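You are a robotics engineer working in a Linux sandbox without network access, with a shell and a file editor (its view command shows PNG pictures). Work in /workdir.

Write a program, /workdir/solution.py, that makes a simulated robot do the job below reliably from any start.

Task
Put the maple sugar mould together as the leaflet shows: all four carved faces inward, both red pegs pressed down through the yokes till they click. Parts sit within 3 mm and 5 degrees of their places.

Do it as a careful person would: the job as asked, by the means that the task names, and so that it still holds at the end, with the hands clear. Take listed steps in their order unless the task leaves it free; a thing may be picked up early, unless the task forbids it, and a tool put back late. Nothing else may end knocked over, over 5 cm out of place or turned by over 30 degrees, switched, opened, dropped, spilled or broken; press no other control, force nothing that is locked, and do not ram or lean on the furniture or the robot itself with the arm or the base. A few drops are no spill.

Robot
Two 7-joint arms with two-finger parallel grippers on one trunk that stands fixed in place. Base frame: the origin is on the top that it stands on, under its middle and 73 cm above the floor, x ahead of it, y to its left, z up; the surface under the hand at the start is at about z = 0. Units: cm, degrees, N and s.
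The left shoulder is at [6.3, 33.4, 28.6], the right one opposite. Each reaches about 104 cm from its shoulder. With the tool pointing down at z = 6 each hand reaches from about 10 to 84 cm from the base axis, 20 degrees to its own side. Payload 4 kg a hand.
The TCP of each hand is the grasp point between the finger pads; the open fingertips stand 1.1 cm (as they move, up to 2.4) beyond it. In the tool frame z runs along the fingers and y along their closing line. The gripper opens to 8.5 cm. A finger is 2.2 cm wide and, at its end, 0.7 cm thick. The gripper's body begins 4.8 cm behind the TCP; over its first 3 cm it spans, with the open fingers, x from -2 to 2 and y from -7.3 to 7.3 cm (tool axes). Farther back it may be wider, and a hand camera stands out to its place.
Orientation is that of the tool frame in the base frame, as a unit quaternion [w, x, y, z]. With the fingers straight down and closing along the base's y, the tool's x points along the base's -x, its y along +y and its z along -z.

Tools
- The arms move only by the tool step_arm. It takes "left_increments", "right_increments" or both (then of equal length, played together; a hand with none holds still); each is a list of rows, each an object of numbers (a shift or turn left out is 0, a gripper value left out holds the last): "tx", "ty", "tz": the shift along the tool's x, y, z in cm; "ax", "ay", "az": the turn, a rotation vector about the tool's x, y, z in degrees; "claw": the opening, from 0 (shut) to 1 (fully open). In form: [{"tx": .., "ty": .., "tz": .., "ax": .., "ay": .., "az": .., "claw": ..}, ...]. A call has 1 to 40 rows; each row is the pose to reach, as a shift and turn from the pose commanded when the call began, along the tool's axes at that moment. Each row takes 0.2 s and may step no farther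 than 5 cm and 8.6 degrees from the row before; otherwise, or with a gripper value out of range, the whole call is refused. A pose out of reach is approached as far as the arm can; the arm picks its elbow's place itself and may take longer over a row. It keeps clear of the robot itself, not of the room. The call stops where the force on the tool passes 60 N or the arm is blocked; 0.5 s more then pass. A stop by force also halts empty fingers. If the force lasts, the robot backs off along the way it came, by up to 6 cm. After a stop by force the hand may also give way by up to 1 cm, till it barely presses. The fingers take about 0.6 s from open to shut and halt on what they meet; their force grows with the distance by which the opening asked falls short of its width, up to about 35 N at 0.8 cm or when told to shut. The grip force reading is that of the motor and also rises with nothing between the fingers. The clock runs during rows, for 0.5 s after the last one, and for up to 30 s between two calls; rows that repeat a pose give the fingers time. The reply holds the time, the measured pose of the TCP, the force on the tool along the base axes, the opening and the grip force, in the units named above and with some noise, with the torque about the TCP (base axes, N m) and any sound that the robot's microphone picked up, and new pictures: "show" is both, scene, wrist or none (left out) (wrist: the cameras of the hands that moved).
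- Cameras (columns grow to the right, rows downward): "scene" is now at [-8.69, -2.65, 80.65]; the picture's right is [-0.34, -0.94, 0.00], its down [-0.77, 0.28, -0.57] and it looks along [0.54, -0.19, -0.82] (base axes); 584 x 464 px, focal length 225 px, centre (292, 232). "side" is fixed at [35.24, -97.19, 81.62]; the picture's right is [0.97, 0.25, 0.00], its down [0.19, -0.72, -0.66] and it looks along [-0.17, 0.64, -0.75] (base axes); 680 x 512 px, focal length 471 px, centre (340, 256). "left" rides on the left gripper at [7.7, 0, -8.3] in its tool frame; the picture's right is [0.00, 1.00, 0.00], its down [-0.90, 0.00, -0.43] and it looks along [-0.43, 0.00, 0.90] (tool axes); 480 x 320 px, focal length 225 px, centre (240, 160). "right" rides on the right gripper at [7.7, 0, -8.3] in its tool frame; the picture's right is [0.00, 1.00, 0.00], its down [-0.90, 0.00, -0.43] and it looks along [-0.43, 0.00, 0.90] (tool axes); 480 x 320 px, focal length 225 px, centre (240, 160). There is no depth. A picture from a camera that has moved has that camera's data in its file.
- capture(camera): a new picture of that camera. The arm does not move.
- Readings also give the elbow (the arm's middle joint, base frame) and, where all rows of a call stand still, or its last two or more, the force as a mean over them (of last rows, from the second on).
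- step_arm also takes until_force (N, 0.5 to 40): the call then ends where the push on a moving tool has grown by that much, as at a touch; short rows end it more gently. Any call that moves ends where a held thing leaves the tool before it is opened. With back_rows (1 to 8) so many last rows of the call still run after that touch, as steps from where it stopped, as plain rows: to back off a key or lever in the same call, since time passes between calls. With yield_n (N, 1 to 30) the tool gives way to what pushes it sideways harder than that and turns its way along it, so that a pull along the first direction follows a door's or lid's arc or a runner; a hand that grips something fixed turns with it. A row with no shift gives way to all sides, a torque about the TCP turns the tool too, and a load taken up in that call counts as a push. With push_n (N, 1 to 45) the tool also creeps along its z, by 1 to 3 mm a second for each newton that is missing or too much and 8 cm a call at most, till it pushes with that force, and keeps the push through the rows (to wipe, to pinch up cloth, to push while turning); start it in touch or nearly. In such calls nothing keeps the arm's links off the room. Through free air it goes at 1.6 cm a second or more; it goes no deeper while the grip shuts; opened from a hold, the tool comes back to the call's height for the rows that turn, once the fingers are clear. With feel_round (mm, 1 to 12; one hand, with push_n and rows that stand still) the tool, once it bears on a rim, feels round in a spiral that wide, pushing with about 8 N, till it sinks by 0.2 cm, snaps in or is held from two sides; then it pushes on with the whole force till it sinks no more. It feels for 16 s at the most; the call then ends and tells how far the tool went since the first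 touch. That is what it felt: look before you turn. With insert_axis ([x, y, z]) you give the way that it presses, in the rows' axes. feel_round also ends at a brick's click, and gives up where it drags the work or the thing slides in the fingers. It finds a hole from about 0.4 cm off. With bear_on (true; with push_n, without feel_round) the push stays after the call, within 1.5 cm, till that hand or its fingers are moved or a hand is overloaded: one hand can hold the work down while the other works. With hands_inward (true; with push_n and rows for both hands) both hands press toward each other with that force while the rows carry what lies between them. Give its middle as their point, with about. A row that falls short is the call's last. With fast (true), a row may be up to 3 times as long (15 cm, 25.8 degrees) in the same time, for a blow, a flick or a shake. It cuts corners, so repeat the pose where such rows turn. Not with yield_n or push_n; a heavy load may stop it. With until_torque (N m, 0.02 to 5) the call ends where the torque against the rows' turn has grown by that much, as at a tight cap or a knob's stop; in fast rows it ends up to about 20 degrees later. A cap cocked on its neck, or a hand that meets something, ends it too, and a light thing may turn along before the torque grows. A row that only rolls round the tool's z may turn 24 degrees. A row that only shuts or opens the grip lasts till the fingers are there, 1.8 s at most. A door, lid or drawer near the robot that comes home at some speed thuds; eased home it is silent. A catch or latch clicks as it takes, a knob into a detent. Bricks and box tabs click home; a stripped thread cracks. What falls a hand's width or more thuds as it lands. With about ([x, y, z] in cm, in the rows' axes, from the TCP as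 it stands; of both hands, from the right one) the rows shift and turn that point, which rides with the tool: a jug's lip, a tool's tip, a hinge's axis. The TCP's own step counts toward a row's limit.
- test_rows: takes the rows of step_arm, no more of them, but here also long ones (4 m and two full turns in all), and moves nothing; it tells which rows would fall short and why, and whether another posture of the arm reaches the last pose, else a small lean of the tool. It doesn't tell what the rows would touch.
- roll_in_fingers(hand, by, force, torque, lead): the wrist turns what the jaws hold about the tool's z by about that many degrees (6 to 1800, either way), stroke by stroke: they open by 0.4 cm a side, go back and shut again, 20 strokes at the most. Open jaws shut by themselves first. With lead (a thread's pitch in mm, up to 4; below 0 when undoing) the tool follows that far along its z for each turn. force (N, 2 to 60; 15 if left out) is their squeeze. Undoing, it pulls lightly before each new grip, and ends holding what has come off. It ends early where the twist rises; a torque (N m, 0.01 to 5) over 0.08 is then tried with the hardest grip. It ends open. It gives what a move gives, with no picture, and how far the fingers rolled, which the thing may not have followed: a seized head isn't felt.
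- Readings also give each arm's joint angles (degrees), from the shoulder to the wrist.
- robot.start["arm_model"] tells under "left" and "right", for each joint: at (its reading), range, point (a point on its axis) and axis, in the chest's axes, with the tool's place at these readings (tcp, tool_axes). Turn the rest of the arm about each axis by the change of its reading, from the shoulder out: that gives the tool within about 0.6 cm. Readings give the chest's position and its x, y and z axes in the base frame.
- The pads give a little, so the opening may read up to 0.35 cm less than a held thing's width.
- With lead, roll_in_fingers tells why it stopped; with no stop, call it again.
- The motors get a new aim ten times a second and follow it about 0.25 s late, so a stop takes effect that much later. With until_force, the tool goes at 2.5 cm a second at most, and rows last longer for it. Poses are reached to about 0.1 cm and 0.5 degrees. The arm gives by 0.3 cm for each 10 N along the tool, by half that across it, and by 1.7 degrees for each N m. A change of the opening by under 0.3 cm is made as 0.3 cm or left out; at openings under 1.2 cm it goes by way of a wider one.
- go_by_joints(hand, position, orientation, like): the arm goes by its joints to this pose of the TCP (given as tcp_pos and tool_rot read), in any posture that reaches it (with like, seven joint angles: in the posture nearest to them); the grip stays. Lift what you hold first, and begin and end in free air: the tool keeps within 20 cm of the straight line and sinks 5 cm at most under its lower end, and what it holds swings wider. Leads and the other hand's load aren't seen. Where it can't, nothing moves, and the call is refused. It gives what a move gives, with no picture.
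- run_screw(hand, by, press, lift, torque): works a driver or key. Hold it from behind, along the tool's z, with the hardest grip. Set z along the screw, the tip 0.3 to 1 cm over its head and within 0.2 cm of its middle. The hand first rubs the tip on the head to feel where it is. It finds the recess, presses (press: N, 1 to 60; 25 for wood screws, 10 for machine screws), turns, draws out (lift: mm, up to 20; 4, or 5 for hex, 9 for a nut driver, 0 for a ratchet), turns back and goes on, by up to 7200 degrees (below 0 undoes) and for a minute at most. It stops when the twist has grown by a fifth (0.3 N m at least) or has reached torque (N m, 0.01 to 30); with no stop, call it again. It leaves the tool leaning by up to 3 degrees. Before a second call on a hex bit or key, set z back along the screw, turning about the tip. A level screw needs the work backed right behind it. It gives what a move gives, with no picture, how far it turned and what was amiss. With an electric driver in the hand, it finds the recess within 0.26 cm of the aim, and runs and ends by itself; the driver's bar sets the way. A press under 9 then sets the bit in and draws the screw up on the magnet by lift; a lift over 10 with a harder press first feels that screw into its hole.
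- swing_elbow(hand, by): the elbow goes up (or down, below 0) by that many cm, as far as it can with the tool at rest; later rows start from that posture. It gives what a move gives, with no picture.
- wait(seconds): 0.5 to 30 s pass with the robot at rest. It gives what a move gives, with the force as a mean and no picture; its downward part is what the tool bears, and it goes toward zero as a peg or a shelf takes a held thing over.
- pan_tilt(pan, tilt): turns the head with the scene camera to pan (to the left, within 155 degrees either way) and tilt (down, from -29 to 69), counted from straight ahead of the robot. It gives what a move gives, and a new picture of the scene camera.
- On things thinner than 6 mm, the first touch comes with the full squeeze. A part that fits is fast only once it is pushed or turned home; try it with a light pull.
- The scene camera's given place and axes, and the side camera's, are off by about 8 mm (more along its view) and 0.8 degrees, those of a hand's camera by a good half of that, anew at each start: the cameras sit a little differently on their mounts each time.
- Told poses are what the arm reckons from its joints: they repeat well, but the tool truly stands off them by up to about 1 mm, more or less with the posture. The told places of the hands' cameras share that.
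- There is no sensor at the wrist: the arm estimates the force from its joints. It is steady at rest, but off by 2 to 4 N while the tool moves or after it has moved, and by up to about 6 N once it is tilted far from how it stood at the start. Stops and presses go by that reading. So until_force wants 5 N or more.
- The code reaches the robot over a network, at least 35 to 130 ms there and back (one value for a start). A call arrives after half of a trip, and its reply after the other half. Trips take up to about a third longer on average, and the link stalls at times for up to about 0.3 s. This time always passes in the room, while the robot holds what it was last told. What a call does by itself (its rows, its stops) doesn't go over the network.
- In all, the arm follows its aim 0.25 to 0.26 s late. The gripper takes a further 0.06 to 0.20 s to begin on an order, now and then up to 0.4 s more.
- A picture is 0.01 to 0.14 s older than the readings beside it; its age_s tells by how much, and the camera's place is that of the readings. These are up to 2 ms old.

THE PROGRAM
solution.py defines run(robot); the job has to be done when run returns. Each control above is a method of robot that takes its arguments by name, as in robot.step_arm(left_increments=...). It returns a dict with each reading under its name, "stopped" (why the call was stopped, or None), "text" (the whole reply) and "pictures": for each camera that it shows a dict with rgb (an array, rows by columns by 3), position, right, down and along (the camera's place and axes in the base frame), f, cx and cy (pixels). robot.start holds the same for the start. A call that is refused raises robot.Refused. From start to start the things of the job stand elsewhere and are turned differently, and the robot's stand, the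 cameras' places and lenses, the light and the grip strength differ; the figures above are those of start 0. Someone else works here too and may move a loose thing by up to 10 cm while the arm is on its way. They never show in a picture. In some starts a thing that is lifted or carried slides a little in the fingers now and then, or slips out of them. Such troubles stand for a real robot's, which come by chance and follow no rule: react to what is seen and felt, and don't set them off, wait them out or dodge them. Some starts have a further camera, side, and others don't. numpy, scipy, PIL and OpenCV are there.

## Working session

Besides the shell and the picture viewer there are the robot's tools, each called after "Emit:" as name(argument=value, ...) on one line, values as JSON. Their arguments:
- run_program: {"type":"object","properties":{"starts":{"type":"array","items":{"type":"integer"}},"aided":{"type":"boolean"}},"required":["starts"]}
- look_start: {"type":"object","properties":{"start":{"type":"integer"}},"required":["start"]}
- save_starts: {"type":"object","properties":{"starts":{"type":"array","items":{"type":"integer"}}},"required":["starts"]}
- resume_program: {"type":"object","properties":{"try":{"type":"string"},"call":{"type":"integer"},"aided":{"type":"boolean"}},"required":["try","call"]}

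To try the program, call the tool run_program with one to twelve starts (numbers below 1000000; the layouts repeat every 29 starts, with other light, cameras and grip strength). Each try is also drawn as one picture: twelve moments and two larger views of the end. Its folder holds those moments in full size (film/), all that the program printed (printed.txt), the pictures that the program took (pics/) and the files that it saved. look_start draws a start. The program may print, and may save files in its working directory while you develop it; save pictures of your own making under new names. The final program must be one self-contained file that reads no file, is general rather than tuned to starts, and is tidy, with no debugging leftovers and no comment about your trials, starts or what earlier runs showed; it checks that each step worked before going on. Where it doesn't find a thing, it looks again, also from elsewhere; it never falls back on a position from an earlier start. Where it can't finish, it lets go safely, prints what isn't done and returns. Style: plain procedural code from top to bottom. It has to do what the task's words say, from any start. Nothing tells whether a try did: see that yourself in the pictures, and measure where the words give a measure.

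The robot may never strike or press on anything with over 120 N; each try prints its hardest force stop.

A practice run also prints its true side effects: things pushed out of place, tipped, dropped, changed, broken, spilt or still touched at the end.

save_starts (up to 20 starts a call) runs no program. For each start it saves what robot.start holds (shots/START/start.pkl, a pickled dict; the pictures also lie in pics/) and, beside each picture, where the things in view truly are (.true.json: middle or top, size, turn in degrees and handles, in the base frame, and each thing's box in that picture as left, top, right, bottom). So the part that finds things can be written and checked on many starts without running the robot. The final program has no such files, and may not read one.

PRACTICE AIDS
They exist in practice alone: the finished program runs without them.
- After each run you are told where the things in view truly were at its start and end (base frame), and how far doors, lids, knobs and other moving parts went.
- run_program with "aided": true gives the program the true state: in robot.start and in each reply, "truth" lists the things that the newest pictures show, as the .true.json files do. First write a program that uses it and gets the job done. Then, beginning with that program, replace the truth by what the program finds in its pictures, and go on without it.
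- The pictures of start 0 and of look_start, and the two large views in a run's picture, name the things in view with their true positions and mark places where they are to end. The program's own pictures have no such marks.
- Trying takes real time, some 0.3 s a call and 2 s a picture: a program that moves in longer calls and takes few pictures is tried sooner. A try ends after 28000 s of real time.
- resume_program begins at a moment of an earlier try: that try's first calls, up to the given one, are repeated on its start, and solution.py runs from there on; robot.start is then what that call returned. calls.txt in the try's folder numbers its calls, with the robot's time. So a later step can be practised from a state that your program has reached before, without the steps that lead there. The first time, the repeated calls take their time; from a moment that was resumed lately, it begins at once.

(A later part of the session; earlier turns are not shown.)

```bash
cd /workdir && cat src/3_arm.py
```

```text
# ---------------------------------------------------------------- the arms' geometry

UPPER_ARM, FOREARM, WRIST_TO_TCP = 42.08, 31.44, 30.95
FULL_OPENING = 8.5
SWIVELS = np.arange(-70, 71, 10.0)


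def read_arm_models(start):
    origin, axes = np.array(start["chest position"], float), np.array(start["chest axes"], float)
    STATE["arm"] = {}
    for hand in HANDS:
        model = start["arm_model"][hand]
        points = np.array(model["point"]) @ axes + origin
        STATE["arm"][hand] = {
            "at": np.array(model["at"]), "range": np.array(model["range"]), "points": points,
            "axes": unit(np.array(model["axis"]) @ axes), "tcp": np.array(model["tcp"]) @ axes + origin,
            "tool": Rotation.from_matrix((np.array(model["tool_axes"]) @ axes).T).as_matrix(),
            "shoulder": np.r_[points[0, :2], points[1, 2]]}


def forward(hand, postures):
    """Tool poses, joint places and joint axes for rows of joint angles."""
    arm = STATE["arm"][hand]
    angles = np.radians(np.atleast_2d(postures) - arm["at"])[:, :, None, None]
    count = len(angles)
    turn, shift = np.tile(np.eye(3), (count, 1, 1)), np.zeros((count, 3))
    places, axes = np.empty((count, 7, 3)), np.empty((count, 7, 3))
    for j in range(7):
        places[:, j] = turn @ arm["points"][j] + shift
        axes[:, j] = turn @ arm["axes"][j]
        cross = np.cross(np.eye(3), arm["axes"][j])
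        turn = turn @ (np.eye(3) + np.sin(angles[:, j]) * cross + (1 - np.cos(angles[:, j])) * (cross @ cross))
        shift = places[:, j] - turn @ arm["points"][j]
    tools = np.tile(np.eye(4), (count, 1, 1))
    tools[:, :3, :3], tools[:, :3, 3] = turn @ arm["tool"], turn @ arm["tcp"] + shift
    return tools, places, axes


def follow(hand, postures, tool, rounds=4):
    """Moves the joints as little as they can to reach a tool pose; also tells which postures got there."""
    postures = np.atleast_2d(postures)
    for _ in range(rounds):
        tools, places, axes = forward(hand, postures)
        turn = Rotation.from_matrix(tool[:3, :3] @ tools[:, :3, :3].transpose(0, 2, 1)).as_rotvec()
        miss = np.c_[tool[:3, 3] - tools[:, :3, 3], 20 * turn]
        lever = np.concatenate([np.cross(axes, tools[:, None, :3, 3] - places), 20 * axes], 2)
        step = lever @ np.linalg.solve(lever.transpose(0, 2, 1) @ lever + 0.05 * np.eye(6), miss[..., None])
        postures = postures + np.degrees(step[..., 0])
    return postures, np.linalg.norm(miss, axis=1) < 0.1


def joint_room(hand, postures):
    """Degrees left to each joint's nearer end."""
    ends = STATE["arm"][hand]["range"]
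    return np.minimum(postures - ends[:, 0], ends[:, 1] - postures)


def within_range(hand, postures):
    return (joint_room(hand, postures) > [8, 8, 8, 3.5, 8, 4, 8]).all(axis=-1)


def postures_for(hand, tool):
    """Joint angles that reach a tool pose, for a fan of elbow places."""
    mirror = np.diag([1.0, 1.0 if hand == "left" else -1.0, 1.0])
    wrist = mirror @ (tool[:3, 3] - WRIST_TO_TCP * tool[:3, 2] - STATE["arm"][hand]["shoulder"])
    reach = np.linalg.norm(wrist)
    if not 24 < reach < UPPER_ARM + FOREARM - 1:
        return np.zeros((0, 7))
    line = wrist / reach
    along = (UPPER_ARM ** 2 - FOREARM ** 2 + reach ** 2) / (2 * reach)
    up = unit(np.array([0, 0, 1.0]) - line * line[2])
    swivel = np.radians(SWIVELS)[:, None]
    elbow = along * line + np.sqrt(UPPER_ARM ** 2 - along ** 2) * (
        np.cos(swivel) * up + np.sin(swivel) * np.cross(line, up))
    q1, q2 = np.arctan2(elbow[:, 1], elbow[:, 0]), np.arccos(elbow[:, 2] / UPPER_ARM)
    q1, q2 = np.r_[q1, q1 + np.pi], np.r_[q2, -q2]
    upper = Rotation.from_euler("ZY", np.c_[q1, q2])
    fore = upper.inv().apply(np.tile(unit(wrist - elbow), (2, 1)))
    q3, q4 = np.arctan2(fore[:, 1], fore[:, 0]), np.arccos(fore[:, 2])
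    rest = (upper * Rotation.from_euler("ZY", np.c_[q3, q4])).inv().as_matrix() \
        @ mirror @ tool[:3, :3] @ mirror @ np.diag([-1.0, -1.0, 1.0])
    q5, q6 = np.arctan2(rest[:, 1, 2], rest[:, 0, 2]), np.arccos(np.clip(rest[:, 2, 2], -1, 1))
    q7 = np.arctan2(rest[:, 2, 1], -rest[:, 2, 0])
    postures, reached = follow(hand, np.degrees(np.c_[-q1, q2, q3, q4, q5, q6, q7]), tool)
    postures = (postures + 180) % 360 - 180
    return postures[reached & within_range(hand, postures)]


def strain(hand, postures):
    """A cost that grows as a posture twists, stretches or nears the joints' ends."""
    near = np.maximum(0, [25, 20, 25, 9, 25, 14, 25] - joint_room(hand, postures))
    return (near ** 2 @ [0.2, 0.2, 0.2, 2, 0.2, 0.6, 0.2] + 0.3 * np.abs(postures[:, 2]) + 0.2 * np.abs(postures[:, 4])
            + np.maximum(0, np.abs(postures[:, 0]) - 100) + np.maximum(0, 40 - postures[:, 3])
            + np.maximum(0, 25 - postures[:, 5]))


def fingertip(opening):
    """How far the fingertips stand beyond the TCP."""
    return np.sqrt(5.7 ** 2 - (opening / 2 - 0.6) ** 2) - 3.3


def hand_balls(opening):
    """The gripper and wrist as balls (x, y, z, radius) in the tool frame."""
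    half, tip = opening / 2, fingertip(opening)
    finger = [grid((-1.1, 0, 1.1), (half, half + 0.7), [tip], [0]),
              grid((-1.1, 0, 1.1), (half, half + 1.3), tip - np.array([0.7, 1.6, 2.6, 3.6]), [0])]
    knuckle = [np.interp(opening, (0, 3.4, 8.5), way) for way in ((4.8, 5.6, 6.1), (-6.0, -6.8, -8.3))]
    for y, z in np.linspace((half + 1.8, tip - 4.9), knuckle, 4):
        finger.append(grid((-0.7, 0.7), [y], [z], [1.3]))
    finger = np.concatenate(finger)
    return np.concatenate([
        finger, finger * [1, -1, 1, 1], grid([0], (-2.2, 0, 2.2), (-6.8, -8.5), [2.1]),
        grid([0], [0], (-12, -15, -18, -21, -24), [4.0]), grid([0], [0], (-28, -31), [5.2]),
        grid([-4.0], [0], (-9.5, -11), [2.1]), [[8.3, 0, -9.7, 2.4], [5.5, 0, -11.3, 1.2]],
        grid([6.5], (-2.7, 0, 2.7), [-14.8], [2.1])])


def arm_balls(places):
    """Centres of balls along the upper arm and the forearm."""
    share = np.linspace(0, 1, 8)[1:, None]
    return np.concatenate([places[:, None, a] + share * (places[:, None, b] - places[:, None, a])
                           for a, b in ((1, 3), (3, 5))], 1)


# ---------------------------------------------------------------- keeping clear

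def rod(first, second, radius):
    """An obstacle is a pose, half sizes and a radius that rounds it about its z."""
    first, second = np.array(first, float), np.array(second, float)
    frame = pose((first + second) / 2)
    frame[:3, :3] = Rotation.align_vectors([second - first], [[0, 0, 1]])[0].as_matrix()
    return frame, np.array([0, 0, np.linalg.norm(second - first) / 2]), radius


def fixed_robot():
    """The mast with its foot, bracket and head, and the arms' columns."""
    found = [rod((0, 0, 0), (0, 0, 8), 5.0), (pose((-2.2, 0, 9)), np.array([7.0, 0.3, 2.0]), 2.8),
             rod((0, 0, 10), (-16, 0, 75), 2.2), rod((-13, 0, 68), (-13, 0, 92), 9.0)]
    for hand in HANDS:
        x, y, z = STATE["arm"][hand]["shoulder"]
        found += [rod((x, y, 0), (x, y, z - 8), 4.9), rod((x, y, z - 8), (x, y, z + 5), 6.3)]
    return found


def other_hand(hand):
    return HANDS[hand == "left"]


def robot_obstacles(hand, parked=False):
    """What of the robot this hand must keep clear of, with the other arm as it is now or parked."""
    other = other_hand(hand)
    tools, places, _ = forward(other, STATE["park"][other] if parked else joints(other))
    elbow, wrist = places[0, 3], places[0, 5]
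    found = fixed_robot() + [rod(places[0, 1], elbow + 5 * unit(elbow - places[0, 1]), 6.5),
                             rod(elbow, wrist + 5 * unit(wrist - elbow), 6.5),
                             rod(*apply(tools[0], [(0, 0, -36), (0, 0, -17)]), 6.5),
                             rod(*apply(tools[0], [(2, 0, -17), (2, 0, 2.5)]), 9.5)]
    return [(frame, half + [0, 0, 0.5], radius + 0.5) for frame, half, radius in found]


def thing_obstacles(skip=()):
    found = []
    for thing in STATE["things"]:
        if not thing["hand"] and not any(thing is other for other in skip):
            found += [(thing["pose"] @ frame, half, radius) for frame, half, radius in SHAPES[thing["kind"]]["bulk"]]
    return found


def distance_to(obstacles, points):
    nearest = np.full(points.shape[:-1], 99.0)
    for frame, half, radius in obstacles:
        out = np.abs((points - frame[:3, 3]) @ frame[:3, :3]) - half
        flat = np.hypot(np.maximum(out[..., 0], 0), np.maximum(out[..., 1], 0)) \
            + np.minimum(np.maximum(out[..., 0], out[..., 1]), 0) - radius
        nearest = np.minimum(nearest, np.hypot(np.maximum(flat, 0), np.maximum(out[..., 2], 0))
                             + np.minimum(np.maximum(flat, out[..., 2]), 0))
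    return nearest


def tool_clearance(tools, balls, obstacles):
    """The least distance from balls that ride on the tool to the obstacles, for each tool pose."""
    tools = np.reshape(tools, (-1, 4, 4))
    points = balls[:, :3] @ tools[:, :3, :3].transpose(0, 2, 1) + tools[:, None, :3, 3]
    return (distance_to(obstacles, points) - balls[:, 3]).min(axis=1)


def surroundings():
    """The table, and the bounds that keep the arms off the walls ahead and to the left."""
    slab = np.array([200.0, 200.0, 50.0])
    return [(pose((0, 0, -50)), slab, 0), (pose((258, 0, 50)), slab, 0), (pose((0, 268, 50)), slab, 0)]


def arm_clearance(hand, postures, balls, obstacles):
    """The least distance of the arm's links from the obstacles, and of the hand from its own upper arm."""
    tools, places, _ = forward(hand, postures)
    centres = arm_balls(places)
    links = (distance_to(obstacles, centres[:, 2:]) - 5.2).min(axis=1)
    low = balls[balls[:, 2] > -22]
    points = low[:, :3] @ tools[:, :3, :3].transpose(0, 2, 1) + tools[:, None, :3, 3]
    way = (places[:, 3] - places[:, 1])[:, None]
    points = points - places[:, None, 1]
    share = np.clip((points * way).sum(axis=2, keepdims=True) / UPPER_ARM ** 2, 0, 1)
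    own = (np.linalg.norm(points - share * way, axis=2) - low[:, 3] - 5.5).min(axis=1)
    return np.minimum(links, own)


def carried_balls(hand, opening=None):
    """The hand as it is now, with what it holds."""
    balls = hand_balls(width(hand) if opening is None else opening)
    for thing in STATE["things"]:
        if thing["hand"] == hand:
            balls = np.r_[balls, load_balls(thing["kind"], thing["held"])]
    return balls


def load_balls(kind, held):
    skin = apply(held, SHAPES[kind]["skin"])
    return np.c_[skin, np.zeros(len(skin))]


def clearance(hand, postures, balls, obstacles):
    return np.minimum(tool_clearance(forward(hand, postures)[0], balls, obstacles),
                      arm_clearance(hand, postures, balls, obstacles))


# ---------------------------------------------------------------- moving

def call(control, **arguments):
    """Runs one of the robot's controls and keeps its readings."""
    reply = getattr(STATE["robot"], control)(**arguments)
    if "left_tcp_pos" in reply:
        STATE["reading"] = reply
    return reply


def joints(hand):
    return np.array(STATE["reading"][hand + "_joint angles"], float)


def width(hand):
    return STATE["reading"][hand + "_width"]


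def force(hand):
    return np.array(STATE["reading"][hand + "_contact_force"], float)


def tool_pose(hand):
    frame = pose(STATE["reading"][hand + "_tcp_pos"])
    frame[:3, :3] = Rotation.from_quat(np.roll(STATE["reading"][hand + "_tool_rot"], -1)).as_matrix()
    return frame


def rows_through(hand, targets, stride=3.0, turn=6.0):
    """Rows that lead in straight lines through tool poses."""
    rows, origin = [], inverse(tool_pose(hand))
    last = np.eye(4)
    for target in targets:
        target = origin @ target
        change = twist(inverse(last) @ target)
        count = int(np.ceil(max(np.linalg.norm(change[:3]) / stride, np.linalg.norm(change[3:]) / turn, 1)))
        for share in np.arange(1, count + 1) / count:
            numbers = twist(last @ pose(change[:3] * share, change[3:] * share))
            rows.append(dict(zip(("tx", "ty", "tz", "ax", "ay", "az"), map(float, numbers))))
        last = target
    return rows


def step(hand, rows, **options):
    return call("step_arm", **{hand + "_increments": rows}, **options)


def move(hand, *targets, stride=3.0, turn=6.0, **options):
    """Moves the tool in straight lines; tells whether it went all the way without a stop."""
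    rows = rows_through(hand, targets, stride, turn)
    if len(rows) > 40:
        return move(hand, *targets, stride=min(stride * 1.3, 4.9), turn=min(turn * 1.3, 8.5), **options)
    return not step(hand, rows, **options)["stopped"]


def set_opening(hand, opening):
    step(hand, [{"claw": float(np.clip(opening / FULL_OPENING, 0, 1))}] * 2)


def joint_line(first, second):
    return np.linspace(first, second, int(np.abs(second - first).max() / 3) + 2)


def route(hand, goal, balls, obstacles):
    """Postures that lead to the goal along straight lines of the joints, or None."""
    start = joints(hand)
    needed = min(2.5, 0.7 * clearance(hand, [start, goal], balls, obstacles).min())

    def is_free(*stops):
        return all(clearance(hand, joint_line(a, b), balls, obstacles).min() >= min(needed, needed / 0.7 - 0.1)
                   for a, b in zip(stops, stops[1:]))

    if is_free(start, goal):
        return [goal]
    random = np.random.default_rng(0)
    ends = forward(hand, [start, goal])[0]
    for height in (6, 12, 20):
        ups = [follow(hand, q, raised(end, height), 8) for q, end in zip((start, goal), ends)]
        ups = [q[0] for q, reached in ups if reached[0] and within_range(hand, q[0])]
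        for stops in [[up] for up in ups] + [ups] * (len(ups) == 2):
            if is_free(start, *stops, goal):
                return stops + [goal]
    between = start + random.random((400, 1)) * (goal - start) \
        + random.normal(size=(400, 7)) * [30, 20, 20, 25, 20, 25, 40] * random.random((400, 1)) * 1.5
    between = between[within_range(hand, between)]
    tools = forward(hand, between)[0]
    between = between[(tools[:, 2, 2] < -0.3) & (clearance(hand, between, balls, obstacles) > 4)]
    length = np.linalg.norm(between - start, axis=1) + np.linalg.norm(between - goal, axis=1)
    for stop in between[np.argsort(length)][:80]:
        if is_free(start, stop, goal):
            return [stop, goal]
    return None


def travel(hand, goal):
    """Takes the arm by its joints to a posture; tells whether it got there."""
    obstacles = robot_obstacles(hand) + thing_obstacles() + surroundings()
    stops = route(hand, goal, carried_balls(hand), obstacles)
    if stops is None:
        return False
    for stop in stops:
        tool = forward(hand, stop)[0][0]
        try:
            reply = call("go_by_joints", hand=hand, position=tool[:3, 3].tolist(), like=stop.tolist(),
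                         orientation=np.roll(Rotation.from_matrix(tool[:3, :3]).as_quat(), 1).tolist())
        except STATE["robot"].Refused:
            return False
        if reply["stopped"]:
            return False
    return True


def ranked_postures(hand, tool, margin=2.0):
    """Clear postures for a tool pose, the easiest first."""
    postures = postures_for(hand, tool)
    if len(postures):
        obstacles = robot_obstacles(hand) + thing_obstacles() + surroundings()
        postures = postures[clearance(hand, postures, carried_balls(hand), obstacles) > margin]
    return postures[np.argsort(strain(hand, postures) + 0.08 * np.abs(postures - joints(hand)).sum(axis=1))]


def go_to(hand, tool):
    return any(travel(hand, posture) for posture in ranked_postures(hand, tool)[:3])
```

```bash
cd /workdir && cat src/4_vision.py
```

```text
# ---------------------------------------------------------------- pictures

def camera_pose(picture):
    frame = pose(picture["position"])
    frame[:3, :3] = Rotation.from_matrix(np.c_[picture["right"], picture["down"], picture["along"]]).as_matrix()
    return frame


def eye(view):
    """The pose of a view's camera, with the corrections that the fits have found."""
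    return view["told"] @ view["jitter"] @ STATE["askew"][view["hand"]]


def view_tool(view):
    return view["told"] @ view["jitter"] @ inverse(STATE["mount"][view["hand"]])


def project(view, points):
    """The pixels and the depths of points."""
    local = apply(inverse(eye(view)), points)
    depth = local[..., 2]
    return local[..., :2] / np.maximum(depth, 0.5)[..., None] * view["f"] + view["centre"], depth


def read_at(image, pixels):
    height, length = image.shape[:2]
    return image[np.clip(np.rint(pixels[..., 1]), 0, height - 1).astype(int),
                 np.clip(np.rint(pixels[..., 0]), 0, length - 1).astype(int)]


def robot_cover(view):
    """For each pixel, the depth from which the robot or the picture's border hides things."""
    height, length = view["image"].shape[:2]
    balls = []
    for hand in HANDS:
        tools, places, _ = forward(hand, joints(hand))
        balls += [np.r_[centre, 6.0] for centre in arm_balls(places)[0, :-2 if hand == view["hand"] else None]]
        if hand != view["hand"]:
            own = hand_balls(width(hand))
            balls += list(np.c_[apply(tools[0], own[:, :3]), own[:, 3] + 0.5])
    for frame, half, radius in fixed_robot():
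        spread = grid(*(np.linspace(-reach, reach, int(reach / 1.5) + 1) for reach in half))
        balls += [np.r_[centre, radius + 0.5] for centre in apply(frame, spread)]
    balls = np.array(balls)
    centres = apply(inverse(eye(view)), balls[:, :3])
    rays = (grid(np.arange(1.5, height, 4), np.arange(1.5, length, 4))[:, ::-1] - view["centre"]) / view["f"]
    rays = unit(np.c_[rays, np.ones(len(rays))])
    far = rays @ centres.T
    hits = (far > 0) & ((centres ** 2).sum(axis=1) - far ** 2 < balls[:, 3] ** 2)
    cover = np.where(hits, far * rays[:, 2:], 999).min(axis=1).astype(np.float32).reshape(-1, length // 4)
    cover = cv2.resize(cover, (length, height), interpolation=cv2.INTER_NEAREST)
    half, tip = view["opening"] / 2, fingertip(view["opening"])
    knuckle = np.interp(view["opening"], (0, 3.4, 8.5), (4.8, 5.6, 6.1))
    pad = np.r_[grid((-1.1, 1.1), (half, half + 0.8), [tip]), grid((-1.1, 1.1), (half, half + 1.5), (tip - 0.6, tip - 4))]
    link = np.r_[grid((-1.4, 1.4), (half + 0.4, half + 2.6), [tip - 4]), grid((-2, 2), (0, knuckle + 2), [-6.5])]
    for part in (pad, link):
        for mirror in (1, -1):
            pixels = project(view, apply(view_tool(view), part * [1, mirror, 1]))[0]
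            cv2.fillConvexPoly(cover, cv2.convexHull(np.rint(pixels).astype(np.int32)), 0)
    cover[[0, -1]], cover[:, [0, -1]] = 0, 0
    return cv2.erode(cover, np.ones((9, 9)))


def edge_field(image):
    """The edges' strength and direction at each pixel, as a complex number of twice the gradient's angle."""
    slope = cv2.Sobel(image, -1, 1, 0, scale=0.125) + 1j * cv2.Sobel(image, -1, 0, 1, scale=0.125)
    doubled = (slope ** 2).sum(axis=2)
    strongest = cv2.dilate(np.abs(doubled).astype(np.float32), np.ones((3, 3)))
    doubled = doubled / (strongest + 30)
    return np.dstack([doubled.real, doubled.imag]).astype(np.float32)


def tint_of(view):
    """How surely each pixel shows something more colourful than the grey table, from 0 to 1."""
    hue = np.log(cv2.GaussianBlur(view["image"], (0, 0), 0.8) + 8)
    hue -= hue.mean(axis=2, keepdims=True)
    pixels, depth = project(view, grid(np.arange(0, 45, 0.7), np.arange(-60, 45, 0.7), [0]))
    table = read_at(hue, pixels[read_at(view["cover"], pixels) > depth])
    table = table[np.argsort(np.linalg.norm(table, axis=1))[:len(table) * 2 // 3]]
    grey = np.median(table, axis=0) if len(table) else 0
    return np.clip((np.linalg.norm(hue - grey, axis=2) - 0.04) / 0.07, 0, 1)


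def make_view(hand, picture):
    image = cv2.GaussianBlur(picture["rgb"].astype(np.float32), (0, 0), 0.5)
    view = {"hand": hand, "told": camera_pose(picture), "jitter": np.eye(4), "image": image, "f": picture["f"],
            "centre": np.array([picture["cx"], picture["cy"]]) - 0.5, "opening": width(hand)}
    view["cover"] = robot_cover(view)
    view["tint"] = tint_of(view)
    return view


def look(hand):
    return make_view(hand, call("capture", camera=hand)["pictures"][hand])


def pose_in(view, thing):
    """Where a thing was when a picture was taken."""
    if not thing["hand"]:
        return thing["pose"]
    return (view_tool(view) if thing["hand"] == view["hand"] else tool_pose(thing["hand"])) @ thing["held"]


def is_in_sight(view, points, things):
    """Tells which points neither the robot nor any of these things hides."""
    pixels, depth = project(view, points)
    seen = (depth > 2) & (read_at(view["cover"], pixels) > depth)
    origin = eye(view)[:3, 3]
    for thing in things:
        if not seen.any():
            break
        form, back = SHAPES[thing["kind"]], inverse(pose_in(view, thing))
        local, start = apply(back, points), apply(back, origin)
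        miss = np.linalg.norm(np.cross([0, 0, form["size"][2] / 2] - start, unit(local - start)), axis=1)
        near = seen & (miss < np.linalg.norm(form["size"]) / 2)
        seen[near] = ~is_hidden(local[near], start, form["solids"])
    return seen


def outline(view, kind, frame):
    """A shape's edge points, with the flanks of its round parts as this view has them."""
    form = SHAPES[kind]
    if not form["cones"]:
        return form["edges"]
    start, flanks = apply(inverse(frame), eye(view)[:3, 3]), []
    for low, high, low_radius, high_radius in form["cones"]:
        radius = low_radius + (high_radius - low_radius) * (start[2] - low) / (high - low)
        if radius < 0.95 * np.hypot(*start[:2]):
            for angle in np.arctan2(start[1], start[0]) + np.arccos(radius / np.hypot(*start[:2])) * np.array([1, -1]):
                out = np.array([np.cos(angle), np.sin(angle), 0])
                flanks.append((out * low_radius + [0, 0, low], out * high_radius + [0, 0, high]))
    if not flanks:
        return form["edges"]
    points, ways, numbers = along_edges(flanks, form["size"][0] / 10)
    return [np.concatenate(pair) for pair in zip(form["edges"], (points, ways, -1 - numbers))]


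def edge_normals(view, points, ways):
    """The pixels of edge points, and the edges' normals in the picture."""
    pixels = project(view, points)[0]
    across = unit(project(view, points + 0.01 * ways)[0] - pixels)[..., ::-1] * [-1, 1]
    return pixels, across


def clear_edges(view, thing):
    """A thing's edge points that the view shows with no other edge close beside them."""
    frame = pose_in(view, thing)
    points, ways, numbers = outline(view, thing["kind"], frame)
    others = [other for other in STATE["things"] if other is not thing and other["kind"] != "pitcher"]
    seen = is_in_sight(view, apply(frame, points), [thing] + others)
    points, ways, numbers = points[seen], ways[seen], numbers[seen]
    pixels, across = edge_normals(view, apply(frame, points), ways @ frame[:3, :3].T)
    first, second = cKDTree(pixels).query_pairs(5, output_type="ndarray").T
    apart = np.abs(((pixels[first] - pixels[second]) * across[first]).sum(axis=1))
    crowded = (np.abs((across[first] * across[second]).sum(axis=1)) > 0.95) & (apart > 0.3) & (apart < 2.5)
    trust = np.ones(len(points))
    trust[np.r_[first[crowded], second[crowded]]] = 0.1
    return points, ways, trust


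def measure_edges(view, pixels, across, reach):
    """How far the picture's edges lie from the expected ones, in pixels, and how distinct they are."""
    steps = np.arange(-reach - 1, reach + 1.01, 0.5)
    spots = pixels[:, None] + steps[:, None] * across[:, None]
    along = (across[:, ::-1] * [-1, 1])[:, None]
    profile = sum(cv2.remap(view["image"], (spots + shift * along).astype(np.float32), None, cv2.INTER_CUBIC)
                  for shift in (-1, 0, 1)) / 3
    slope = np.linalg.norm(profile[:, 2:] - profile[:, :-2], axis=2)
    peaks = (slope[:, 1:-1] >= slope[:, 2:]) & (slope[:, 1:-1] >= slope[:, :-2])
    merit = peaks * np.minimum(slope[:, 1:-1], 40) * np.exp(-(steps[2:-2] / reach) ** 2)
    best, rows = merit.argmax(axis=1), np.arange(len(pixels))
    before, peak, after = (slope[rows, best + k] for k in range(3))
    offset = steps[best + 2] + np.clip(0.25 * (before - after) / np.minimum(before - 2 * peak + after, -1e-6), -0.5, 0.5)
    return offset, (merit.max(axis=1) > 0) * np.clip((peak - 5) / 20, 0, 1)


# ---------------------------------------------------------------- fitting shapes to pictures

STANDING = (2, 2, 0.005, 0.02, 0.02, 15)
JITTER = np.array([0.04, 0.04, 0.04, 0.05, 0.05, 0.05])
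ASKEW = np.array([0.3, 0.3, 0.7, 0.4, 0.4, 0.4])


def fit(views, movers, reaches=(4, 3, 2, 1.5, 1.5), calibrate=False):
    """Moves things, and the cameras a little, till their edges lie on those of the pictures.

    movers holds pairs of a thing and how far it may be off in shift and turn: along the base's axes for a thing
    that stands, along the tool's for a held one. Each thing gets its "match", the share of its edges that were met,
    and the "count" of edge points in sight.
    """
    keys = ["held" if thing["hand"] else "pose" for thing, _ in movers]
    starts = [thing[key] for (thing, _), key in zip(movers, keys)]
    pivots = [np.eye(4) if key == "held" else pose(start[:3, 3]) for start, key in zip(starts, keys)]
    spread = np.concatenate([np.tile(ASKEW * (1 if calibrate else 1e-4), 2), np.tile(JITTER, len(views))]
                            + [sigma for _, sigma in movers])
    values = np.concatenate([twist(STATE["askew"][hand]) for hand in HANDS] + [twist(view["jitter"]) for view in views]
                            + [np.zeros(6 * len(movers))])
    expected = np.r_[values[:12] * (not calibrate), np.zeros(len(values) - 12)]
    first_mover = 2 + len(views)
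    for index, reach in enumerate(reaches):
        if index % 3 == 0:
            edges = [[clear_edges(view, thing) for thing, _ in movers] for view in views]
        matrix, pull = np.diag(spread ** -2.0), (expected - values) / spread ** 2
        tally = np.zeros((len(movers), 2))
        for (v, view), (m, (thing, _)) in itertools.product(enumerate(views), enumerate(movers)):
            points, ways, trust = edges[v][m]
            if len(points) < 8:
                continue
            frame, camera = pose_in(view, thing), eye(view)
            points = apply(frame, points)
            pixels, across = edge_normals(view, points, ways @ frame[:3, :3].T)
            offset, strength = measure_edges(view, pixels, across, reach)
            weight = trust * strength / (1 + (4 * offset / reach) ** 2)
            tally[m] += (trust * np.minimum(2 * strength, 1))[np.abs(offset) < 0.8].sum(), trust.sum()
            local = apply(inverse(camera), points)
            slope = np.c_[across, -(across * local[:, :2]).sum(axis=1) / local[:, 2]] * view["f"] / local[:, 2:]
            by_camera = -np.c_[slope, np.radians(np.cross(local, slope))]
            pivot = inverse(camera) @ frame @ inverse(thing[keys[m]]) @ pivots[m]
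            slope = slope @ pivot[:3, :3]
            by_thing = np.c_[slope, np.radians(np.cross(apply(inverse(pivot), local), slope))]
            jacobian = np.c_[by_camera, by_camera * (thing["hand"] != view["hand"]), by_thing]
            slots = (6 * np.array([HANDS.index(view["hand"]), 2 + v, first_mover + m])[:, None] + np.arange(6)).ravel()
            matrix[np.ix_(slots, slots)] += jacobian.T @ (jacobian * weight[:, None])
            pull[slots] += jacobian.T @ (weight * offset)
        values = values + np.linalg.solve(matrix, pull)
        changes = [pose(row[:3], row[3:]) for row in values.reshape(-1, 6)]
        if calibrate:
            STATE["askew"] = dict(zip(HANDS, changes))
        for view, change in zip(views, changes[2:]):
            view["jitter"] = change
        for m, (thing, _) in enumerate(movers):
            thing[keys[m]] = pivots[m] @ changes[first_mover + m] @ inverse(pivots[m]) @ starts[m]
            thing["match"], thing["count"] = tally[m, 0] / (tally[m, 1] + 5), tally[m, 1]


# ---------------------------------------------------------------- finding things

CELL = 0.25
TABLE, BACK_ROW = (-10, 64, -80, 68), (26, 72, -72, 80)


def plane_evidence(views, height, area):
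    """Edges and colour on a level plane, as the mean of the views that show each spot of an area."""
    x, y = np.meshgrid(np.arange(*area[:2], CELL), np.arange(*area[2:], CELL))
    spots = np.dstack([x, y, np.full(x.shape, height)]).astype(np.float32)
    total, count = np.zeros(spots.shape, np.float32), np.full(x.shape + (1,), 0.3 + len(views) / 20, np.float32)
    for view in views:
        pixels, depth = project(view, spots)
        seen = (read_at(view["cover"], pixels) > np.maximum(depth, 0))[..., None]
        smooth = cv2.GaussianBlur(view["image"], (0, 0), 0.4 * CELL * view["f"] / max(eye(view)[2, 3] - height, 8))
        flat = cv2.remap(smooth, pixels.astype(np.float32), None, cv2.INTER_LINEAR)
        total += seen * np.dstack([edge_field(flat), read_at(view["tint"], pixels)])
        count += seen
    return total / count


def resting(kind, turn):
    """A shape turned over and set on the table, its middle above the origin."""
    frame = pose(turn=turn) @ pose((0, 0, -SHAPES[kind]["size"][2] / 2))
    return raised(frame, -apply(frame, SHAPES[kind]["skin"])[:, 2].min())


def likely_poses(views, kind, area, rest, blur=0.2):
    """Poses of a resting shape at which its level edges meet those of the views, the best first."""
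    form = SHAPES[kind]
    points, ways, _ = form["edges"]
    hidden = sum(is_hidden(points, apply(inverse(rest), 15 * way + [0, 0, 45]), form["solids"]) for way in around(6))
    points, ways = apply(rest, points), ways @ rest[:3, :3].T
    level = (np.abs(ways[:, 2]) < 0.1) & (hidden <= (3 if kind == "leaflet" else 1))
    points, ways = points[level], ways[level]
    reach = np.hypot(points[:, 0], points[:, 1]).max()
    yaws = np.arange(0, 360, np.degrees((0.2 + blur) / min(reach, 12)))
    if np.allclose(rest, np.eye(4)):
        yaws = [0] if form["cones"] else yaws[yaws > 180] if kind != "leaflet" else yaws[np.abs(yaws - 270) < 25]
    heights = np.round(points[:, 2] * 2.5)
    layers = [heights == height for height in np.unique(heights) if (heights == height).mean() > 0.1]
    planes = [cv2.GaussianBlur(plane_evidence(views, points[layer, 2].mean(), area), (0, 0), blur / CELL)
              for layer in layers]
    length, breadth = planes[0].shape[:2]
    size = [fft.next_fast_len(side + int(reach / CELL)) for side in (length, breadth)]
    spectra = [fft.fft2(plane[..., 0] + 1j * plane[..., 1], size) for plane in planes]
    best, best_yaw = -1.0, 0.0
    for yaw in yaws:
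        turn, product = pose(turn=(0, 0, yaw)), 0
        for layer, spectrum in zip(layers, spectra):
            cells, template = np.rint(apply(turn, points[layer]) / CELL).astype(int), np.zeros(size, np.complex64)
            np.add.at(template, (cells[:, 1], cells[:, 0]), -(apply(turn, ways[layer]) @ [1, 1j, 0]) ** 2)
            product = product + spectrum * fft.fft2(template).conj()
        score = fft.ifft2(product).real[:length, :breadth] / len(points)
        best, best_yaw = np.maximum(best, score), np.where(score > best, yaw, best_yaw)
    if kind not in ("pitcher", "leaflet"):
        best += planes[-1][..., 2] * 0.03 / (0.1 + blur)
    rows, columns = np.nonzero(best >= cv2.dilate(best, np.ones((5, 5))))
    order = np.argsort(-best[rows, columns])[:200]
    return [pose((area[0] + CELL * column, area[2] + CELL * row, 0), (0, 0, best_yaw[row, column])) @ rest
            for row, column in zip(rows[order], columns[order])]


def new_thing(kind, frame):
    return {"kind": kind, "pose": frame, "hand": None, "held": None, "match": 0.0, "count": 0, "place": None}


def is_taken(kind, frame, things):
    """Tells whether a shape at this pose would stand in one of these things."""
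    skin = apply(frame, SHAPES[kind]["skin"])
    return any(is_inside(apply(inverse(thing["pose"]), skin), SHAPES[thing["kind"]]["solids"], -0.15).mean() > 0.1
               for thing in things if not thing["hand"])


def search(views, kind, area=TABLE, turn=(0, 0, 0), wanted=1, loose=STANDING):
    """Fits for further things of a kind that rest in an area, the best first; the poor ones too."""
    tried = []
    for frame in likely_poses(views, kind, area, resting(kind, turn)):
        good = [thing for thing in tried if thing["match"] > 0.65]
        if len(good) >= wanted or len(tried) >= wanted + 4:
            break
        if not is_taken(kind, frame, STATE["things"] + good):
            twins = [new_thing(kind, frame @ pose(turn=(0, 0, yaw))) for yaw in (0, 180)[:1 + (kind == "side")]]
            for twin in twins:
                fit([dict(view) for view in views], [(twin, loose)])
            tried.append(max(twins, key=lambda thing: thing["match"]))
    found = []
    for thing in sorted(tried, key=lambda thing: -thing["match"] * thing["count"] / (thing["count"] + 60)):
        if not is_taken(kind, thing["pose"], found):
            found.append(thing)
    return found[:wanted]


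def area_round(frame, reach):
    return frame[0, 3] - reach, frame[0, 3] + reach, frame[1, 3] - reach, frame[1, 3] + reach


def nearest_twin(frame, wanted):
    """Of a pose and the same turned end for end, the one that lies more like the wanted one."""
    return frame @ pose(turn=(0, 0, 180 * (frame[:3, 0] @ wanted[:3, 0] < 0)))


def calibrate(views):
    """Finds the base in each picture by itself, and from that how the cameras sit on their mounts."""
    for frame in likely_poses(views, "base", TABLE, np.eye(4), 0.6)[:3]:
        base, useful = new_thing("base", frame), []
        for view in views:
            if len(clear_edges(view, base)[0]) > 200:
                own, = search([view], "base", area_round(frame, 15), loose=(2, 2, 1, 0.5, 0.5, 15))
                change = frame @ inverse(nearest_twin(own["pose"], frame))
                if own["match"] > 0.6 and gap(frame, nearest_twin(own["pose"], frame))[0] < 3.5:
                    useful.append(dict(view, jitter=inverse(view["told"]) @ change @ view["told"]))
        if len(useful) >= 2:
            fit(useful, [(base, STANDING)], (3, 3, 3, 2, 2, 1.5), calibrate=True)
            return base
    return None


CARVED = {"side": ([(-2.55, 3.4), (0, 3.4), (2.55, 3.4)], [(-3.8, 3.6), (-1.28, 3.6), (1.28, 3.6), (3.8, 3.6)]),
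          "end": ([(-1, 4.1), (0, 3), (1, 4.1)], [(-2.5, 4.1), (-2, 2.2), (2, 2.2), (2.5, 4.1)])}


def carving_votes(views, thing):
    """How much darker the carving's spots are than the wood beside them, on the thing's -y face and on its +y face."""
    dark, plain = CARVED[thing["kind"]]
    votes = []
    for sign in (-1, 1):
        face = np.insert(dark + plain, 1, sign * SHAPES[thing["kind"]]["size"][1] / 2, axis=1)
        total, weights = 0.0, 0.02
        for view in views:
            points = apply(pose_in(view, thing), face)
            facing = sign * pose_in(view, thing)[:3, 1] @ unit(eye(view)[:3, 3] - points[1])
            if facing > 0.15 and is_in_sight(view, points, STATE["things"]).all():
                red = np.log(read_at(view["image"], project(view, points)[0])[:, 0] + 5)
                total, weights = total + facing ** 2 * (red[3:].mean() - red[:3].mean()), weights + facing ** 2
        votes.append(total / weights)
    return votes
```

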